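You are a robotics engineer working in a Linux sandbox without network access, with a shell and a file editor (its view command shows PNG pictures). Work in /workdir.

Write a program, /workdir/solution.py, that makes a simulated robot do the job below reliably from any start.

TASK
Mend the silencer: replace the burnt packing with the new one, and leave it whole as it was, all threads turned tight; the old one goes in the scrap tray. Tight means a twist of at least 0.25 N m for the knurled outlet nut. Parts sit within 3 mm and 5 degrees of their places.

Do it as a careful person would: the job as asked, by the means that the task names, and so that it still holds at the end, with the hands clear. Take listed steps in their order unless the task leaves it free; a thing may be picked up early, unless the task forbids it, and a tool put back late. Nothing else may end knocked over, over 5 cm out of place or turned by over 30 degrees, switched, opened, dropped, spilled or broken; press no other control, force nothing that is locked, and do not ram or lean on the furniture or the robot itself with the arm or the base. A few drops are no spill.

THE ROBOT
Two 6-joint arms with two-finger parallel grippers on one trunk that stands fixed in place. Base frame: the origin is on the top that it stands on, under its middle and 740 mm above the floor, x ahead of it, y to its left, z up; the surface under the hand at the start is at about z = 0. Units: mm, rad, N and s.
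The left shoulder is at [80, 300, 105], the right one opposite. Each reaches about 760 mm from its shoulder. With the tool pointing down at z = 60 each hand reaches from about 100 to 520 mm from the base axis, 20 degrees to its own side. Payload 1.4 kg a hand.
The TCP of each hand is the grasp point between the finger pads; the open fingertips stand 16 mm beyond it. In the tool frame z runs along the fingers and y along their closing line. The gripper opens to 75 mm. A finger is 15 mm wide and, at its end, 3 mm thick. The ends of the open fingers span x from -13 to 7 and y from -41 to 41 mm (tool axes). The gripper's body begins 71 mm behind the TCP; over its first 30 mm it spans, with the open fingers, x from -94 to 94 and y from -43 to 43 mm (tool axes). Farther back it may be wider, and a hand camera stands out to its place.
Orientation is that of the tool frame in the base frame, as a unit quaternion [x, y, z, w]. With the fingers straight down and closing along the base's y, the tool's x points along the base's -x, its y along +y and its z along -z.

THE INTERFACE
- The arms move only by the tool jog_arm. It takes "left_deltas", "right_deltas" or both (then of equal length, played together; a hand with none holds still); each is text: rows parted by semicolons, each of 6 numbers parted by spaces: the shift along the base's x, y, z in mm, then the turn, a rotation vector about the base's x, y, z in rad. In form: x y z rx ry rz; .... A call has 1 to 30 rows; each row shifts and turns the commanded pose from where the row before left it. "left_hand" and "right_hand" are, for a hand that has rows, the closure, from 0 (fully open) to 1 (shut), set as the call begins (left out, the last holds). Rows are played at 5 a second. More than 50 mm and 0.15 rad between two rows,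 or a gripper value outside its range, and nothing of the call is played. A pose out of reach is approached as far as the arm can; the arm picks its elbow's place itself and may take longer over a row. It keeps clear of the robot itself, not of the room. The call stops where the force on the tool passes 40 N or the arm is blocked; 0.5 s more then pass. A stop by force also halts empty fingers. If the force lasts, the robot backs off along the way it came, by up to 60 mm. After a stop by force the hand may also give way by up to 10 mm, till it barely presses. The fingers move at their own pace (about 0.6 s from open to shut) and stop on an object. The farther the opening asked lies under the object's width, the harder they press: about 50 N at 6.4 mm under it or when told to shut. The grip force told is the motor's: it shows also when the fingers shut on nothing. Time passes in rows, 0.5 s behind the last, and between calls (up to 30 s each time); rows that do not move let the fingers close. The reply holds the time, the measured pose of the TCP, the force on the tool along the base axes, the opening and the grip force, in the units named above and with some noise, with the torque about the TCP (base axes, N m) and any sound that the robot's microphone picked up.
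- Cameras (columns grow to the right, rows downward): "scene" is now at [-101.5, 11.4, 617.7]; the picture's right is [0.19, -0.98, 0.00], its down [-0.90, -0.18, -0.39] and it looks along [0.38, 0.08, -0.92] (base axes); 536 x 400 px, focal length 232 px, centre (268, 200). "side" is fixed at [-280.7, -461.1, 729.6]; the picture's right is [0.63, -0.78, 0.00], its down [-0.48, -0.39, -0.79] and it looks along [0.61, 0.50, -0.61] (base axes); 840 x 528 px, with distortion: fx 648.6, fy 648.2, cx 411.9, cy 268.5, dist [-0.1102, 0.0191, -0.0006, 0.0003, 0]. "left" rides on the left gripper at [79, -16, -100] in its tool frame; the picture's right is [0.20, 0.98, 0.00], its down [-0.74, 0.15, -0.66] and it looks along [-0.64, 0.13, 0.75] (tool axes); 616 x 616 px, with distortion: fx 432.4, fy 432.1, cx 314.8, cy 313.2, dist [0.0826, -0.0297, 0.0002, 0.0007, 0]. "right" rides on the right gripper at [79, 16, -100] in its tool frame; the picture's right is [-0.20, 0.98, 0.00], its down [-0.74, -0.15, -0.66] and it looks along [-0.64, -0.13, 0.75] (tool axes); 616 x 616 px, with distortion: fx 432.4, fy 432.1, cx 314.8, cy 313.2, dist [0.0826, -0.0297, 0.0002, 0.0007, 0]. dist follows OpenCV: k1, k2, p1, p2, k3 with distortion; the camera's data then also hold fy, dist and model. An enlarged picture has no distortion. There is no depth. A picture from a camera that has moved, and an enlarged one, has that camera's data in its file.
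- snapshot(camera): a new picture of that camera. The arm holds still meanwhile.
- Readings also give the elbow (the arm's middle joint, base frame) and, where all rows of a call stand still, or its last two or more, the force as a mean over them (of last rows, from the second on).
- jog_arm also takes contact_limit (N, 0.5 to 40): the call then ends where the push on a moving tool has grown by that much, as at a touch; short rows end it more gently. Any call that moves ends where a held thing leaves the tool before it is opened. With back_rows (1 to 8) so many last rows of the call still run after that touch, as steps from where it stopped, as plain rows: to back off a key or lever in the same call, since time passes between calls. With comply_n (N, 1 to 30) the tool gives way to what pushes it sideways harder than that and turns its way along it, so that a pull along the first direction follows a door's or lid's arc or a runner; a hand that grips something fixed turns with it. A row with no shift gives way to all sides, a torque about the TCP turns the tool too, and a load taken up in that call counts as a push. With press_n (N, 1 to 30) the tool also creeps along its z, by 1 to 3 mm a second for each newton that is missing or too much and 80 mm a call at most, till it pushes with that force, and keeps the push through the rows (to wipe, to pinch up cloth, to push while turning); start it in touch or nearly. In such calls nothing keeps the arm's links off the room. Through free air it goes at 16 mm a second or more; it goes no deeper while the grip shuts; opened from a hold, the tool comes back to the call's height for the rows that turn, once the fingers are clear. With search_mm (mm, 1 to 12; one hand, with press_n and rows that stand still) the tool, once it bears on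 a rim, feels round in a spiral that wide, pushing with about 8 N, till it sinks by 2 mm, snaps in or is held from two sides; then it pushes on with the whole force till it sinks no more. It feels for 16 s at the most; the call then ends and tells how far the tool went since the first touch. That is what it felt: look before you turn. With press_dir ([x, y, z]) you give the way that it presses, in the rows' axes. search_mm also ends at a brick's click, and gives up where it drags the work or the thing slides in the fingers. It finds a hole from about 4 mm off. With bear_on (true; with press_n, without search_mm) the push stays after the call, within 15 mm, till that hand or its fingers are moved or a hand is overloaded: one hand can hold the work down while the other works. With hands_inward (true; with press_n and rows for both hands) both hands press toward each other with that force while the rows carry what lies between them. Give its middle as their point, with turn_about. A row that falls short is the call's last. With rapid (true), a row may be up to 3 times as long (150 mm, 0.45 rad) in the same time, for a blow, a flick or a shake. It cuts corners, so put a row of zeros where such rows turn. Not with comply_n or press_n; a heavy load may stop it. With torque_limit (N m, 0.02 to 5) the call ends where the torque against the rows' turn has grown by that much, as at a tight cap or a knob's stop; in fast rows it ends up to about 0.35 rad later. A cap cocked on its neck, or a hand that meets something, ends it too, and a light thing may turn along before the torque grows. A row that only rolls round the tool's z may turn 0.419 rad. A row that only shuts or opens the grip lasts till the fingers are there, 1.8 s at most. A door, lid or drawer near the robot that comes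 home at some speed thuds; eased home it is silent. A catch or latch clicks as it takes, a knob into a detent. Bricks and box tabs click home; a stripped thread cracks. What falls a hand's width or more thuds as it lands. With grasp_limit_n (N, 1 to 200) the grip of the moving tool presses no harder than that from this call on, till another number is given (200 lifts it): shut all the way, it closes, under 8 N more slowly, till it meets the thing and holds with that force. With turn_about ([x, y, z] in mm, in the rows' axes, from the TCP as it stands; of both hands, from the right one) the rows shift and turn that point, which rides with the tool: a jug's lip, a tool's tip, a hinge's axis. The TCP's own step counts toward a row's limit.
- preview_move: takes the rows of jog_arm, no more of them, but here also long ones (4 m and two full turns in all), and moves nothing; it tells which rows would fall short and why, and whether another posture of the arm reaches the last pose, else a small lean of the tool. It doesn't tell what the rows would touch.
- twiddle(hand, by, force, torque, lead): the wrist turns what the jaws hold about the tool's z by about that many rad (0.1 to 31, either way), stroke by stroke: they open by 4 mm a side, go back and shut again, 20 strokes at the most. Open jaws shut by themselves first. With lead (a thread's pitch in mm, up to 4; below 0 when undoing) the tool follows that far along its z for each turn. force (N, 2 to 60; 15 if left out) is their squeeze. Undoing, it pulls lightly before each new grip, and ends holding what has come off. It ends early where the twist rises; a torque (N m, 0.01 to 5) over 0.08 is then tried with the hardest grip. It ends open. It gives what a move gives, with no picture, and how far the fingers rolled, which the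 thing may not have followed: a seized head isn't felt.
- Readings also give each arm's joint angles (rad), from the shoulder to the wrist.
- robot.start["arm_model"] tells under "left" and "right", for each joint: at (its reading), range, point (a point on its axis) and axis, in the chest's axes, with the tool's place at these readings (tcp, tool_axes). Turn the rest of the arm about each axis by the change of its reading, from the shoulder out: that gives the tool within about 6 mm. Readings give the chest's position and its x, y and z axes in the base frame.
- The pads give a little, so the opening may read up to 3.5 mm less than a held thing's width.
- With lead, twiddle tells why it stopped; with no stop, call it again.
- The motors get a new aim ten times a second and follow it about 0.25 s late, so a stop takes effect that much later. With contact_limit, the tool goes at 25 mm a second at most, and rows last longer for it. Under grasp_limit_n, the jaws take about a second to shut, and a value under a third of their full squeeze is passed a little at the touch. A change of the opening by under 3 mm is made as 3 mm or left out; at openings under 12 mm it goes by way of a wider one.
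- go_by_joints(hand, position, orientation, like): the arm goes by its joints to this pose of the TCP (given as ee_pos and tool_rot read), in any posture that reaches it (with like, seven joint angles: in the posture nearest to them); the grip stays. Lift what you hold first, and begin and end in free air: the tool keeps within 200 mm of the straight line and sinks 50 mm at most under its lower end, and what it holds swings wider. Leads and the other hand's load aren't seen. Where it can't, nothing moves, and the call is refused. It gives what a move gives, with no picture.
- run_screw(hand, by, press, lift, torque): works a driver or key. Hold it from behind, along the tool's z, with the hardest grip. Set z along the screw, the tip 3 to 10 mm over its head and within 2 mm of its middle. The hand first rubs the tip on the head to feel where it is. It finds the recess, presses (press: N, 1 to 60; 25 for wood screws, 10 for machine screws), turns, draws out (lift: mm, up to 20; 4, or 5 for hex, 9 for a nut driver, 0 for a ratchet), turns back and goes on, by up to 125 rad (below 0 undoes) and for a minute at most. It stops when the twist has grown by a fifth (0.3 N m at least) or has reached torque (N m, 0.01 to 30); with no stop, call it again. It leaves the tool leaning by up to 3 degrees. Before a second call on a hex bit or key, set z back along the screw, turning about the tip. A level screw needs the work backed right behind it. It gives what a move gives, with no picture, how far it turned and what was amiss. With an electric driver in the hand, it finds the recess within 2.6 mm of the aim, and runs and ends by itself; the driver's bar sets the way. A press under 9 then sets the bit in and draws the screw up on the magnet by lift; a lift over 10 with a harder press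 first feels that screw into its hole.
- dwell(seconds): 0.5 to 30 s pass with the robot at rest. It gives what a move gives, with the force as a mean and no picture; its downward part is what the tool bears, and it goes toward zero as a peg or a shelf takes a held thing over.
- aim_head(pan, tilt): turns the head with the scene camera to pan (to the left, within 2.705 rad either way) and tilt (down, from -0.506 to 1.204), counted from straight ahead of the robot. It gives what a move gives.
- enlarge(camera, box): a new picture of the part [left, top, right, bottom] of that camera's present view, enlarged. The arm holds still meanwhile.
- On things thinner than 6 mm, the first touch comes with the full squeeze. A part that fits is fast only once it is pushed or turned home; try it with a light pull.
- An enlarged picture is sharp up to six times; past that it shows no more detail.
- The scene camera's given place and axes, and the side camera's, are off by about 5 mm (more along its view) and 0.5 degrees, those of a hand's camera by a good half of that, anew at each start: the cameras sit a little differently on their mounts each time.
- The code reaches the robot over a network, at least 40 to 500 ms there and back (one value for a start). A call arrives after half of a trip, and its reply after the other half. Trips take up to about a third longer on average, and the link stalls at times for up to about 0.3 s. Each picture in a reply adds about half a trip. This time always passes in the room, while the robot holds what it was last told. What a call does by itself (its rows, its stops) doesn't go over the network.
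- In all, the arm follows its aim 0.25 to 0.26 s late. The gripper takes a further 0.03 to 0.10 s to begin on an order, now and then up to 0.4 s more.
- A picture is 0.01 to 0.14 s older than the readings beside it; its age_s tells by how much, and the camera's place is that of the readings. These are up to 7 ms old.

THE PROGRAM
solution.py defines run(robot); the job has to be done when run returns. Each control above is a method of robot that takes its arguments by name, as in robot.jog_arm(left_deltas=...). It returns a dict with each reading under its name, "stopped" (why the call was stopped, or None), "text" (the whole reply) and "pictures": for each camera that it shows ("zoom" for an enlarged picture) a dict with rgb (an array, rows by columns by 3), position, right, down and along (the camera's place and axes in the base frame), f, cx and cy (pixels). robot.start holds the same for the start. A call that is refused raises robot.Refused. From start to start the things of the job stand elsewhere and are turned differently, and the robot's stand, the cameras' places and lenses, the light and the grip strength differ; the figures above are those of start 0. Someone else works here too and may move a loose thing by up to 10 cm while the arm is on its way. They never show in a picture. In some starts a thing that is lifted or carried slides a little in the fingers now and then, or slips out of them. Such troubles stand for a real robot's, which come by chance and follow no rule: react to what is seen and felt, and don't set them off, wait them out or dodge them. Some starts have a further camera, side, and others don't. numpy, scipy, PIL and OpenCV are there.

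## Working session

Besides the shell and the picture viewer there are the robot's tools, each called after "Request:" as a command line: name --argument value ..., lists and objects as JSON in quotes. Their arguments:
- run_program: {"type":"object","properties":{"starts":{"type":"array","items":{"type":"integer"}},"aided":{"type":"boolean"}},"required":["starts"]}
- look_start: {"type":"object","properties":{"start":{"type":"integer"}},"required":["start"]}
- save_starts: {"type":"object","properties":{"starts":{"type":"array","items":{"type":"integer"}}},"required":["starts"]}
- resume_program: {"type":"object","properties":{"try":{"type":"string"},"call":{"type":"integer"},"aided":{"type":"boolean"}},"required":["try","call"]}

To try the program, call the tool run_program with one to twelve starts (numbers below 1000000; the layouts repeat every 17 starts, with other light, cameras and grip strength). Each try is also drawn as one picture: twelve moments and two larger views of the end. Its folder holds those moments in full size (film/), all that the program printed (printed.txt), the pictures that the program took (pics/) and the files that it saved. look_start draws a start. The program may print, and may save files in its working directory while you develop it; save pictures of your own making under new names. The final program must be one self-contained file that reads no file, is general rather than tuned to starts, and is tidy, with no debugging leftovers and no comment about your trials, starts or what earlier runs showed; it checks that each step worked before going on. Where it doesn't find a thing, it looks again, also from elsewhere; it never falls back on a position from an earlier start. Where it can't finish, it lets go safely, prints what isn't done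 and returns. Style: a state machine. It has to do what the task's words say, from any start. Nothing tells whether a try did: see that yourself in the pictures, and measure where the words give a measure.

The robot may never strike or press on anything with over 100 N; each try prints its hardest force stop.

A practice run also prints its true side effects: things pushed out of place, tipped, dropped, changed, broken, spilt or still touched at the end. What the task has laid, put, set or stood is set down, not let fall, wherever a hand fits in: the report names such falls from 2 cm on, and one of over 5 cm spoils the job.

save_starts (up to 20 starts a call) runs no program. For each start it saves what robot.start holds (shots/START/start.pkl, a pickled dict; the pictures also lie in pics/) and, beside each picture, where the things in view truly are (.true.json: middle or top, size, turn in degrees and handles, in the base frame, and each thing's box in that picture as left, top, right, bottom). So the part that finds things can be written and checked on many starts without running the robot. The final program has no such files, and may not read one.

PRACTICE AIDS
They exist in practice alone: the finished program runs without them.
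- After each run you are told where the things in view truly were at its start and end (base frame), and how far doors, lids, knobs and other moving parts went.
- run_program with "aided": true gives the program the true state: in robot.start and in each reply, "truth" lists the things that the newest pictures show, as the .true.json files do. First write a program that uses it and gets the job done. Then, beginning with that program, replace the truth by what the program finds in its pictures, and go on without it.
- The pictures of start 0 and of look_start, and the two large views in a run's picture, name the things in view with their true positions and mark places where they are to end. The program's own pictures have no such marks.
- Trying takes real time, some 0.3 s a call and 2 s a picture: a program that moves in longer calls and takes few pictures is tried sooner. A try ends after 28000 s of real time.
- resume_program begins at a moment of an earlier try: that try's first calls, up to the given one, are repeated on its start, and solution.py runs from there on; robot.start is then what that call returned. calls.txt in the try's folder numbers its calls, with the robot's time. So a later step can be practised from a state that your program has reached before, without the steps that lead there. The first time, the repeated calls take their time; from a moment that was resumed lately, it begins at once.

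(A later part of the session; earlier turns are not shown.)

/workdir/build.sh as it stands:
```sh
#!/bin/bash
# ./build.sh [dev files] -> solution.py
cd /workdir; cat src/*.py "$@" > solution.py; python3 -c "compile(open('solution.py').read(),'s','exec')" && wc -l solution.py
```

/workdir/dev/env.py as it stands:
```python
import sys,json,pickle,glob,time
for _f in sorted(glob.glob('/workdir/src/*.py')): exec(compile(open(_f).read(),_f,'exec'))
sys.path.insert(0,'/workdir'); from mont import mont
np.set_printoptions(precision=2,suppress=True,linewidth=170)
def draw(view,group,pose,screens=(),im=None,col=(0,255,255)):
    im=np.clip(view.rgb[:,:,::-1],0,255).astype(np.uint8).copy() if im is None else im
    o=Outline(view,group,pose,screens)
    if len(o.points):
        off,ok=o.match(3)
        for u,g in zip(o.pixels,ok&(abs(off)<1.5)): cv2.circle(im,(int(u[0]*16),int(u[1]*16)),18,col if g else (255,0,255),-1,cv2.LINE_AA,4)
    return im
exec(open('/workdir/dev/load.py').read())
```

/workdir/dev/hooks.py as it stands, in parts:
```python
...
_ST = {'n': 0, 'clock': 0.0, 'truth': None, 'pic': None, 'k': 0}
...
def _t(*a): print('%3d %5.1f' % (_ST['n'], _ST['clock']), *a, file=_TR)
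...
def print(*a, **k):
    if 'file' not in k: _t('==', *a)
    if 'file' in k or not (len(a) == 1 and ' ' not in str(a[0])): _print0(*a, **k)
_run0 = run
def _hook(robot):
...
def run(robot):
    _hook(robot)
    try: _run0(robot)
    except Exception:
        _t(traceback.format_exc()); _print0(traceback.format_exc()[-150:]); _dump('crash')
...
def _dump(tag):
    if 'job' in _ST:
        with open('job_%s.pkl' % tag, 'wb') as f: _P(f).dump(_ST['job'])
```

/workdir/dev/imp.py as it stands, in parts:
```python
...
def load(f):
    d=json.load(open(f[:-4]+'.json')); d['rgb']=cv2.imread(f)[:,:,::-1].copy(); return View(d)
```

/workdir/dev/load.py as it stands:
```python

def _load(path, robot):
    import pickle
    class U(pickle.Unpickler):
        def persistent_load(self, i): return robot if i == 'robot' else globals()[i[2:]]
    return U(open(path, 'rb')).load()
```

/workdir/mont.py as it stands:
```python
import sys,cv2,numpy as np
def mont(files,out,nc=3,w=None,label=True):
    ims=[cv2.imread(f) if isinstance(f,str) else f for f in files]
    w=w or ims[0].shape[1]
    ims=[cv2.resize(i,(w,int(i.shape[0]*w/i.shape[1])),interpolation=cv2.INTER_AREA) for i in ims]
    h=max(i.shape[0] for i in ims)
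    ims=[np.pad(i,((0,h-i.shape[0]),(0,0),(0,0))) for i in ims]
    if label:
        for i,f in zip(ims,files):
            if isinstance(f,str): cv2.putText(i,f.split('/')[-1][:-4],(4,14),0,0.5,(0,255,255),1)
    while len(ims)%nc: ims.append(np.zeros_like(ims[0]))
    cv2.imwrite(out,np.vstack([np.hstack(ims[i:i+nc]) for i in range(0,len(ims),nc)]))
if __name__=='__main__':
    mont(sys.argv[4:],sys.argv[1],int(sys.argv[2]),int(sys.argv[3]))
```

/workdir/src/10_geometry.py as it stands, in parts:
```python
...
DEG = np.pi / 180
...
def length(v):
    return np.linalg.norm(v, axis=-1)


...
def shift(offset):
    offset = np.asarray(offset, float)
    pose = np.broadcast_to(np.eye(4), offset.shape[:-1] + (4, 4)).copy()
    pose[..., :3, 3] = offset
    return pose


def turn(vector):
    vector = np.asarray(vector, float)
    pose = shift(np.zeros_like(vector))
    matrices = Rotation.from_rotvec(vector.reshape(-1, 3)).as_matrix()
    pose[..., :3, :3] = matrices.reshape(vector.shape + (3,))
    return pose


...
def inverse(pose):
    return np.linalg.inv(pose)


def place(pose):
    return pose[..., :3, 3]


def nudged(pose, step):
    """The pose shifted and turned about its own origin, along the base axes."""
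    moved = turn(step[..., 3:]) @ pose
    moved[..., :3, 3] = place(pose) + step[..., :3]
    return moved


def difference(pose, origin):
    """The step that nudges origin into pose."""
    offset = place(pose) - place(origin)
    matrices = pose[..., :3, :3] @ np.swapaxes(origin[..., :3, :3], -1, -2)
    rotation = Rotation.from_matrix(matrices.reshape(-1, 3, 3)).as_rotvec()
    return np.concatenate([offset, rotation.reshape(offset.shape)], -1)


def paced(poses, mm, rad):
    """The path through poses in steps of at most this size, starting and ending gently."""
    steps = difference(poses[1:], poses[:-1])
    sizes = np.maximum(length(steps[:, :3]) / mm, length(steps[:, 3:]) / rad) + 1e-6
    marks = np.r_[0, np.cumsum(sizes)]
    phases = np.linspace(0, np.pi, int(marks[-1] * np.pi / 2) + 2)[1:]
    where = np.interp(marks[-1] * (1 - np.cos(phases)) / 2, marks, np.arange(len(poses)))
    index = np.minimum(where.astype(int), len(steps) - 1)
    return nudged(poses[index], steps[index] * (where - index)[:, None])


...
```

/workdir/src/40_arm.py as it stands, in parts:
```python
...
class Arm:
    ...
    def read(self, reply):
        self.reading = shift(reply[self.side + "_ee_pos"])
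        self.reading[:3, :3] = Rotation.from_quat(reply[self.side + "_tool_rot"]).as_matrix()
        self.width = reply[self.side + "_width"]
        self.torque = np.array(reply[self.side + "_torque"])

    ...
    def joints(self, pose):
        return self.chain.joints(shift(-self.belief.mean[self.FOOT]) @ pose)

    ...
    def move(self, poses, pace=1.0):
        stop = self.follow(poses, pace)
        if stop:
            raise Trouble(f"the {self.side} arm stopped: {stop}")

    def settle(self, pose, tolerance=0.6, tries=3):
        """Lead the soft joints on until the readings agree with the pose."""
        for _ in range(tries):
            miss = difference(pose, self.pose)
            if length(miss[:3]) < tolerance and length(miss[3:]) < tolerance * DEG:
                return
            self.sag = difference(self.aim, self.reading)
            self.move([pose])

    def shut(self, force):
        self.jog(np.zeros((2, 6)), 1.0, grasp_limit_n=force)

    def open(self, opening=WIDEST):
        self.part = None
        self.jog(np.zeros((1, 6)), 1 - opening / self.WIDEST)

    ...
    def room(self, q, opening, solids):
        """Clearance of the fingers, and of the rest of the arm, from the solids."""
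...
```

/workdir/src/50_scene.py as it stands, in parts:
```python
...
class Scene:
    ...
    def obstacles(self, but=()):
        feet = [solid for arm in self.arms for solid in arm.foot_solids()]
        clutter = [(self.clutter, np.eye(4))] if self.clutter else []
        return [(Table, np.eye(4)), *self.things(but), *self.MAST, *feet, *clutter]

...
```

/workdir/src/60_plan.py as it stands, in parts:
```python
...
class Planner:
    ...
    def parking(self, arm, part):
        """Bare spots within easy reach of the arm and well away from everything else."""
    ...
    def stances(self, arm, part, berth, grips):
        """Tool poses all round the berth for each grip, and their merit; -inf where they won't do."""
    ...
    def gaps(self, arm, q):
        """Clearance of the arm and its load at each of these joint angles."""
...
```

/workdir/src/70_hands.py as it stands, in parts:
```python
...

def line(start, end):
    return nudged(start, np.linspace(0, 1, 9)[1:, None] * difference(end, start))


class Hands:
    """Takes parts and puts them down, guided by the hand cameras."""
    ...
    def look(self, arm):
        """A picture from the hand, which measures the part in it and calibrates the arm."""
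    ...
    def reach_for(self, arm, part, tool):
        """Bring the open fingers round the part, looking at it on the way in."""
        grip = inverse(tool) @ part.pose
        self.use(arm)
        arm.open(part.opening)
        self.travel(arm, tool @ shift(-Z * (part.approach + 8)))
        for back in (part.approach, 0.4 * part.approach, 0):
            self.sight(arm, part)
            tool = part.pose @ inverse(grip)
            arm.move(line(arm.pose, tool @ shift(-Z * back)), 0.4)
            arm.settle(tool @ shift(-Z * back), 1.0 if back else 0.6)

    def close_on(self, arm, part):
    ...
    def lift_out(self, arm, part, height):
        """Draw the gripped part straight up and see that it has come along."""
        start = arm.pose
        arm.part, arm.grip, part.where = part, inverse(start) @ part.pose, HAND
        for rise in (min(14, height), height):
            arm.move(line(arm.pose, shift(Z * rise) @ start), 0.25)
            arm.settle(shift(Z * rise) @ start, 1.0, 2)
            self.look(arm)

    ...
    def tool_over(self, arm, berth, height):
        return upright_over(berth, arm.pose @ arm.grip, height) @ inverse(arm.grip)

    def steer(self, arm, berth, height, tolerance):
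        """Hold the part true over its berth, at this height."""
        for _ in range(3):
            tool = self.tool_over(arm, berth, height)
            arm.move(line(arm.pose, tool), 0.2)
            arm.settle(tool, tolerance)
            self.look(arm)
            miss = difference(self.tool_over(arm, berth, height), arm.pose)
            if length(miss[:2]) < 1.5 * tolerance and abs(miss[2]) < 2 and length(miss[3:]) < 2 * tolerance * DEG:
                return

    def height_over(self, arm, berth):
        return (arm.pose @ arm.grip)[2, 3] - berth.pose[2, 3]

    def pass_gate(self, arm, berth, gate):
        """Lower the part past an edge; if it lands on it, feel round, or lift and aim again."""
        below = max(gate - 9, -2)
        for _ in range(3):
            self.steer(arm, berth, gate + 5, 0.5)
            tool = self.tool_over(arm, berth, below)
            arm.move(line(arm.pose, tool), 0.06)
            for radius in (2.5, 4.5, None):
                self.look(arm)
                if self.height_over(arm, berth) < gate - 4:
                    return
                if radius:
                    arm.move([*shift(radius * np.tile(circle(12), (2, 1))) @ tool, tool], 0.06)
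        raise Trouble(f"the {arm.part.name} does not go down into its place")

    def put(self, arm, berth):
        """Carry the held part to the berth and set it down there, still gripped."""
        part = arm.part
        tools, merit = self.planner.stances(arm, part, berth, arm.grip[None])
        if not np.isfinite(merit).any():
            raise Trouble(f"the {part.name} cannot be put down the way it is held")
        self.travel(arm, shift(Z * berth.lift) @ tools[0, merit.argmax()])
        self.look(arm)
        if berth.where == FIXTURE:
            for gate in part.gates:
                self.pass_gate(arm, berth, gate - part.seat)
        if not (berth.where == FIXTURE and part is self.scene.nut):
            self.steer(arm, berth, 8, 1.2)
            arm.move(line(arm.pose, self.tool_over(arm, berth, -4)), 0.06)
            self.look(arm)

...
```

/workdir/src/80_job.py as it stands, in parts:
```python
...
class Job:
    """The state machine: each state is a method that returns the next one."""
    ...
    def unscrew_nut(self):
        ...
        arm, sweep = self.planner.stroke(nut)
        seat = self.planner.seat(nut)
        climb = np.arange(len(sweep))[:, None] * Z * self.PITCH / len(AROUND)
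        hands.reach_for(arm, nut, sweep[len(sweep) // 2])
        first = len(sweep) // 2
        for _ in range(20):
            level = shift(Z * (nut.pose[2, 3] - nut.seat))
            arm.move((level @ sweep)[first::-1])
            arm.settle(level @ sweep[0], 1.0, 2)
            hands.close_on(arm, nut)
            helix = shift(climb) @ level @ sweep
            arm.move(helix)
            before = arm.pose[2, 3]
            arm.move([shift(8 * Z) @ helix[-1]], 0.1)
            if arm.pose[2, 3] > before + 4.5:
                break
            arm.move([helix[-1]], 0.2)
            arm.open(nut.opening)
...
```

```bash
cd /workdir && python3 - <<'E'
s=open('src/40_arm.py').read()
old=s[s.index("    def settle("):s.index("    def shut(")]
new='''    def reach(self, pose, pace, tolerance=1.5):
        """Straight to the pose, making up for how far the soft joints rest from their aim."""
        for _ in range(3):
            self.sag = difference(self.aim, self.reading)
            self.move(line(self.pose, pose), pace)
            miss = difference(pose, self.pose)
            if length(miss[:3]) < tolerance and length(miss[3:]) < 0.6 * tolerance * DEG:
                return

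'''
s=s.replace(old,new)
open('src/40_arm.py','w').write(s)
s=open('src/10_geometry.py').read()
s=s.replace('''def paced(''','''def line(start, end):
    return nudged(start, np.linspace(0, 1, 9)[1:, None] * difference(end, start))


def paced(''').replace("    moved = turn(step[..., 3:]) @ pose\n","    moved = turn(step[..., 3:]) @ pose\n")
open('src/10_geometry.py','w').write(s)
s=open('src/70_hands.py').read()
s=s.replace('''def line(start, end):
    return nudged(start, np.linspace(0, 1, 9)[1:, None] * difference(end, start))


''','')
s=s.replace('''            arm.move(line(arm.pose, tool @ shift(-Z * back)), 0.4)
            arm.settle(tool @ shift(-Z * back), 1.0 if back else 0.6)
''','''            arm.reach(tool @ shift(-Z * back), 0.3, 3 if back else 1.5)
''')
s=s.replace('''            arm.move(line(arm.pose, shift(Z * rise) @ start), 0.25)
            arm.settle(shift(Z * rise) @ start, 1.0, 2)
''','''            arm.reach(shift(Z * rise) @ start, 0.2, 2)
''')
old=s[s.index("    def steer("):s.index("    def height_over")]
new='''    def steer(self, arm, berth, heights):
        """Bring the part down by these heights over its berth, truing it up at each."""
        for height in heights:
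            arm.reach(self.tool_over(arm, berth, height), 0.15, 2)
            self.look(arm)

'''
s=s.replace(old,new)
s=s.replace("self.steer(arm, berth, gate + 5, 0.5)","self.steer(arm, berth, (gate + 9, gate + 6, gate + 3))").replace("self.steer(arm, berth, 8, 1.2)","self.steer(arm, berth, (6,))")
open('src/70_hands.py','w').write(s)
s=open('src/80_job.py').read()
s=s.replace('''            arm.settle(level @ sweep[0], 1.0, 2)
''','')
open('src/80_job.py','w').write(s)
s=open('dev/hooks.py').read()
s=s.replace("    if 'file' not in k: _t('==', *a)\n","    if 'file' not in k: _t('==', *a)\n    if 'file' not in k and a == ('choose',): _dump('%03d' % _ST['n'])\n")
s+='''
exec(open('/workdir/dev/load.py').read())
def _resume(path, n):
    global _run0
    def _run0(robot):
        J = _load('/workdir/runs/' + path + '/job_%03d.pkl' % n, robot); _ST['job'] = J; _ST['n'] = n
        s0 = Job.survey
        def survey(self):
            Job.survey = s0; return self.choose
        Job.survey = survey; J.run()
'''
open('dev/hooks.py','w').write(s)
E
./build.sh dev/hooks.py
```

```text
1515 solution.py
```

Request:
run_program --starts '[2,4]' --aided true

```text
start 2: the program ran to its end; ended at 252 s after 102 calls; force stops 0; side effects: silencer nut is still touched; picture: runs/013_start2/film.png
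truly, at the start (base frame, mm): new packing middle [258.0, -215.0, 25.0], turned -13.0 degrees; silencer can middle [290.0, -50.0, 59.0], turned -90.0 degrees; silencer end cap middle [290.0, -50.0, 106.0], turned -90.0 degrees; knurled outlet nut middle [290.0, -50.0, 124.0], turned -90.0 degrees; scrap tray top [300.0, 210.0, 4.0], turned -90.0 degrees; scrap tray middle [300.0, 210.0, 18.0], turned -90.0 degrees; leaflet middle [612.0, 174.0, 133.0], turned -107.0 degrees; spray can middle [710.0, 550.0, 105.0], turned -114.0 degrees
truly, at the end (base frame, mm): new packing middle [258.0, -215.0, 25.0], turned -13.0 degrees; silencer can middle [290.0, -50.0, 59.0], turned -90.0 degrees; silencer end cap middle [290.0, -50.0, 106.0], turned -90.0 degrees; knurled outlet nut middle [289.0, -48.0, 154.0], turned 11.0 degrees; scrap tray top [300.0, 210.0, 4.0], turned -90.0 degrees; scrap tray middle [300.0, 210.0, 18.0], turned -90.0 degrees; leaflet middle [612.0, 174.0, 133.0], turned -107.0 degrees
 in put
    raise Trouble(f"the {part.name} cannot be put down the way it is held")
<run_path>.Trouble: the nut cannot be put down the way it is held

start 4: the program ran to its end; ended at 226 s after 93 calls; force stops 0; side effects: silencer nut is still touched; picture: runs/013_start4/film.png
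truly, at the start (base frame, mm): new packing middle [98.0, -140.0, 25.0], turned -20.0 degrees; silencer can middle [290.0, -100.0, 59.0], turned -90.0 degrees; silencer end cap middle [290.0, -100.0, 106.0], turned -90.0 degrees; knurled outlet nut middle [290.0, -100.0, 124.0], turned -90.0 degrees; scrap tray top [300.0, 160.0, 4.0], turned -90.0 degrees; scrap tray middle [300.0, 160.0, 18.0], turned -90.0 degrees; leaflet middle [565.0, 17.0, 133.0], turned -72.0 degrees; spray can middle [710.0, 500.0, 105.0], turned -114.0 degrees
truly, at the end (base frame, mm): new packing middle [98.0, -140.0, 25.0], turned -20.0 degrees; silencer can middle [290.0, -100.0, 59.0], turned -90.0 degrees; silencer end cap middle [290.0, -100.0, 106.0], turned -90.0 degrees; knurled outlet nut middle [289.0, -99.0, 151.0], turned -18.0 degrees; scrap tray top [300.0, 160.0, 4.0], turned -90.0 degrees; leaflet middle [565.0, 17.0, 133.0], turned -72.0 degrees; scrap tray middle [300.0, 160.0, 18.0], turned -90.0 degrees
 File "solution.py", line 1166, in route
    raise Trouble(f"no clear way for the {arm.side} arm")
<run_path>.Trouble: no clear way for the right arm
```

```bash
cd /workdir && cat > /tmp/t7.py <<'E'
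exec(open('/workdir/dev/env.py').read())
for run in sys.argv[1:]:
    J=_load(f'runs/{run}/job_crash.pkl',None);S=J.scene;P=J.planner
    a=[a for a in S.arms if a.part][0]
    b=next(P.parking(a,a.part));print(place(b.pose),inverse(a.grip)[:3])
    tools,m=P.stances(a,a.part,b,a.grip[None]);print(m)
    t=tools[0,m.argmax()];print(a.room(a.joints(t),a.part.opening,S.obstacles()))
    goal=shift(Z*b.lift)@t
    q=np.linspace(a.joints(a.pose),a.joints(goal),20);print(q[[0,-1]],P.gaps(a,q))
    for s in S.obstacles(): print(type(s[0]).__name__,np.min(a.room(q,a.width,[s]),1))
E
python3 /tmp/t7.py 013_start2 013_start4
```

```text
[ 328.  -412.     8.3] [[-0.93  0.34  0.14 -3.5 ]
 [ 0.34  0.94 -0.05  1.13]
 [-0.15  0.   -0.99  5.99]]
[[-inf -inf -inf -inf -inf -inf -inf -inf -inf -inf -inf -inf -inf -inf -inf -inf -inf -inf -inf -inf -inf -inf -inf -inf -inf -inf -inf -inf -inf -inf -inf -inf -inf
  -inf -inf -inf]]
(np.float64(-2.6107999461749234), np.float64(30.0))
[[ 0.87  0.26  1.14  1.66 -0.15 -1.04]
 [-0.4   0.09  1.78  1.13 -0.01 -0.05]] [14.59  9.38 12.97 23.87 30.   30.   30.   30.   30.   30.   30.   30.   30.   30.   30.   30.   30.   30.   30.   30.  ]
type [30. 30.]
Fixture [11.17 30.  ]
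Tray [30. 30.]
Lathe [22.21 30.  ]
Lathe [30. 30.]
Lathe [30. 30.]
Rod [30. 30.]
Rod [30. 30.]
Rod [30. 30.]
Box [30. 30.]
Rod [30. 30.]
Box [30. 30.]
Clutter [30. 30.]
[ 352.  -292.     8.3] [[-0.86  0.5   0.06 -0.79]
 [ 0.5   0.87 -0.03  0.34]
 [-0.06  0.   -1.    9.48]]
[[1.5  1.53 1.56 1.58 1.56 1.53 1.51 1.48 1.45 1.42 1.4  1.37 1.35 1.32 1.1  -inf -inf -inf -inf -inf -inf -inf -inf -inf -inf -inf -inf -inf 1.13 1.31 1.34 1.37 1.39
  1.42 1.45 1.48]]
(np.float64(1.2361269360557863), np.float64(30.0))
[[ 0.8   0.14  1.28  1.69 -0.08 -1.11]
 [ 0.02  0.2   1.64  1.24 -0.    0.02]] [11.79  6.54  1.18  2.81  8.72  9.79 17.78 24.09 30.   30.   30.   30.   30.   30.   30.   30.   30.   30.   30.   30.  ]
type [30. 30.]
Fixture [ 7.55 30.  ]
Tray [30. 30.]
Lathe [11.48 30.  ]
Lathe [29.76 30.  ]
Lathe [30. 30.]
Rod [30. 30.]
Rod [30. 30.]
Rod [30. 30.]
Box [30. 30.]
Rod [30. 30.]
Box [30. 30.]
Clutter [30. 30.]
```

```bash
cd /workdir && grep -E "fit nut|shut" runs/013_start2/trace.txt | cut -c1-190 | sed 's/<unscrew_nut//; s/<run//' | tail -32; python3 mont.py view/a.png 5 380 $(ls runs/013_start2/o*.jpg | tail -5)
```

```text
 10  21.9    fit nut sight<reach_for s0.71 n80 at [294.4 -54.9 124.5] tilt 0.2 d [ 0.5 -0.   0.1  0.1 -0.2 -0. ] nut[290, -50, 124]/0
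 12  24.2    fit nut sight<reach_for s0.72 n80 at [294.4 -54.7 124.1] tilt 0.4 d [-0.1  0.1 -0.3  0.1 -0.2 -0. ] nut[290, -50, 124]/0
 14  26.2    fit nut sight<reach_for s0.69 n80 at [294.3 -54.9 123.9] tilt 0.5 d [-0.  -0.2 -0.2  0.  -0.1 -0. ] nut[290, -50, 124]/0
 19  35.7 r shut<close_on n2 d [0. 0. 0.] c1.00 {'grasp_limit_n': 25} p [290.7 -55.6 135. ] lag [ 1.9  3.   0.1  0.9 -0.3  0. ] F [0.8 0.1 1.3] Tz 0.07 w 39.7 
 24  45.4    fit nut sight s0.66 n80 at [293.6 -55.1 125.3] tilt 0.6 d [-0.8 -0.2  0.8  0.1 -0.1  0. ] nut[290, -50, 125]/0
 26  54.2 r shut<close_on n2 d [0. 0. 0.] c1.00 {'grasp_limit_n': 25} p [290.  -54.8 135.7] lag [ 2.6  2.1  0.7  0.5 -0.3  0. ] F [-0.3  0.1 -0.3] Tz 0.04 w 40.0 
 31  64.1    fit nut sight s0.68 n80 at [293.7 -55.3 125.8] tilt 0.7 d [ 0.2 -0.2 -0.1  0.1 -0.   0. ] nut[290, -50, 126]/0
 33  72.9 r shut<close_on n2 d [0. 0. 0.] c1.00 {'grasp_limit_n': 25} p [290.6 -55.1 134.7] lag [ 2.   2.4  2.2  0.5 -0.4 -0. ] F [0.7 0.4 0.1] Tz 0.00 w 40.3 
 38  82.7    fit nut sight s0.66 n80 at [294.2 -55.4 126.6] tilt 0.7 d [ 0.4 -0.1  0.3 -0.  -0.  -0. ] nut[290, -50, 126]/0
 40  91.5 r shut<close_on n2 d [0. 0. 0.] c1.00 {'grasp_limit_n': 25} p [290.3 -55.2 135.2] lag [ 2.3  2.5  2.4  0.5 -0.3 -0. ] F [0.  0.7 0.7] Tz 0.00 w 39.4 
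 45 101.2    fit nut sight s0.66 n80 at [293.9 -55.5 127.2] tilt 0.7 d [-0.2 -0.   0.1 -0.  -0.  -0. ] nut[290, -50, 127]/0
 47 110.2 r shut<close_on n2 d [0. 0. 0.] c1.00 {'grasp_limit_n': 25} p [290.  -54.7 135.8] lag [ 2.6  2.   2.5  0.5 -0.3 -0.1] F [1.  1.2 0.6] Tz 0.03 w 39.7 
 52 120.4    fit nut sight s0.68 n80 at [293.8 -55.5 127.9] tilt 0.7 d [-0.1 -0.1  0.2 -0.1 -0.  -0. ] nut[290, -50, 127]/0
 54 129.2 r shut<close_on n2 d [0. 0. 0.] c1.00 {'grasp_limit_n': 25} p [290.9 -55.  135.3] lag [ 1.7  2.2  3.7  0.6 -0.2  0. ] F [ 0.5 -0.1 -0.2] Tz 0.05 w 40.0 
 59 138.9    fit nut sight s0.68 n80 at [294.1 -55.7 128.5] tilt 0.7 d [ 0.2 -0.2  0.1 -0.1 -0.  -0. ] nut[290, -50, 128]/0
 61 147.8 r shut<close_on n2 d [0. 0. 0.] c1.00 {'grasp_limit_n': 25} p [290.4 -54.9 135.6] lag [ 2.2  2.2  4.   0.8 -0.3 -0.2] F [ 0.  -0.4 -0.4] Tz 0.00 w 40.0 
 66 157.5    fit nut sight s0.68 n80 at [294.1 -55.7 129.1] tilt 0.8 d [-0.   0.  -0.  -0.1 -0.1 -0. ] nut[290, -50, 128]/0
 68 166.3 r shut<close_on n2 d [0. 0. 0.] c1.00 {'grasp_limit_n': 25} p [291.  -55.4 135.6] lag [ 1.6  2.7  4.6  0.5 -0.4 -0.2] F [-0.8  0.2 -0.1] Tz -0.02 w 39.4 
 73 176.1    fit nut sight s0.66 n80 at [294.2 -55.8 129.7] tilt 0.8 d [ 0.2 -0.1  0.1 -0.1 -0.1 -0. ] nut[290, -50, 129]/0
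 75 184.9 r shut<close_on n2 d [0. 0. 0.] c1.00 {'grasp_limit_n': 25} p [290.6 -55.1 136.7] lag [ 2.   2.4  4.1  0.5 -0.3 -0.1] F [-0.3 -0.9  0.2] Tz -0.04 w 40.0 
 80 194.4    fit nut sight s0.68 n80 at [294.2 -55.9 130. ] tilt 0.8 d [-0.  -0.1 -0.2 -0.2  0.1 -0. ] nut[290, -50, 129]/0
 82 203.3 r shut<close_on n2 d [0. 0. 0.] c1.00 {'grasp_limit_n': 25} p [290.5 -55.3 135.5] lag [ 2.1  2.6  5.6  0.7 -0.5  0.1] F [-1.3 -0.6 -0.5] Tz -0.04 w 40.3 
 87 213.0    fit nut sight s0.68 n80 at [294.1 -55.7 130.6] tilt 0.8 d [-0.1  0.1  0.1 -0.1  0.  -0. ] nut[290, -50, 130]/0
 89 221.8 r shut<close_on n2 d [0. 0. 0.] c1.00 {'grasp_limit_n': 25} p [290.4 -55.4 135.6] lag [ 2.2  2.6  6.1  0.7 -0.3 -0.2] F [ 0.5  0.8 -0.2] Tz -0.02 w 39.4 
 94 231.5    fit nut sight s0.66 n80 at [294.1 -55.7 130.9] tilt 0.8 d [ 0.   0.  -0.2 -0.   0.1 -0. ] nut[290, -50, 130]/0
 96 240.4 r shut<close_on n2 d [0. 0. 0.] c1.00 {'grasp_limit_n': 25} p [290.8 -55.3 136. ] lag [ 1.7  2.5  6.   0.4 -0.2 -0.2] F [-0.8 -0.4 -0.3] Tz 0.02 w 40.0 
100 249.2    fit nut measure_grip<look<lift_out s0.81 n72 at [293.5 -52.7 151.9] tilt 1.5 d [-0.8  2.1  4.2  1.6  0.4  0. ] nut[289, -48, 152]/1
102 251.0    fit nut measure_grip<look<lift_out s0.83 n72 at [293.5 -53.8 154. ] tilt 1.4 d [-0.  -0.3  0.2 -0.  -0.1 -0. ] nut[289, -48, 154]/1
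```

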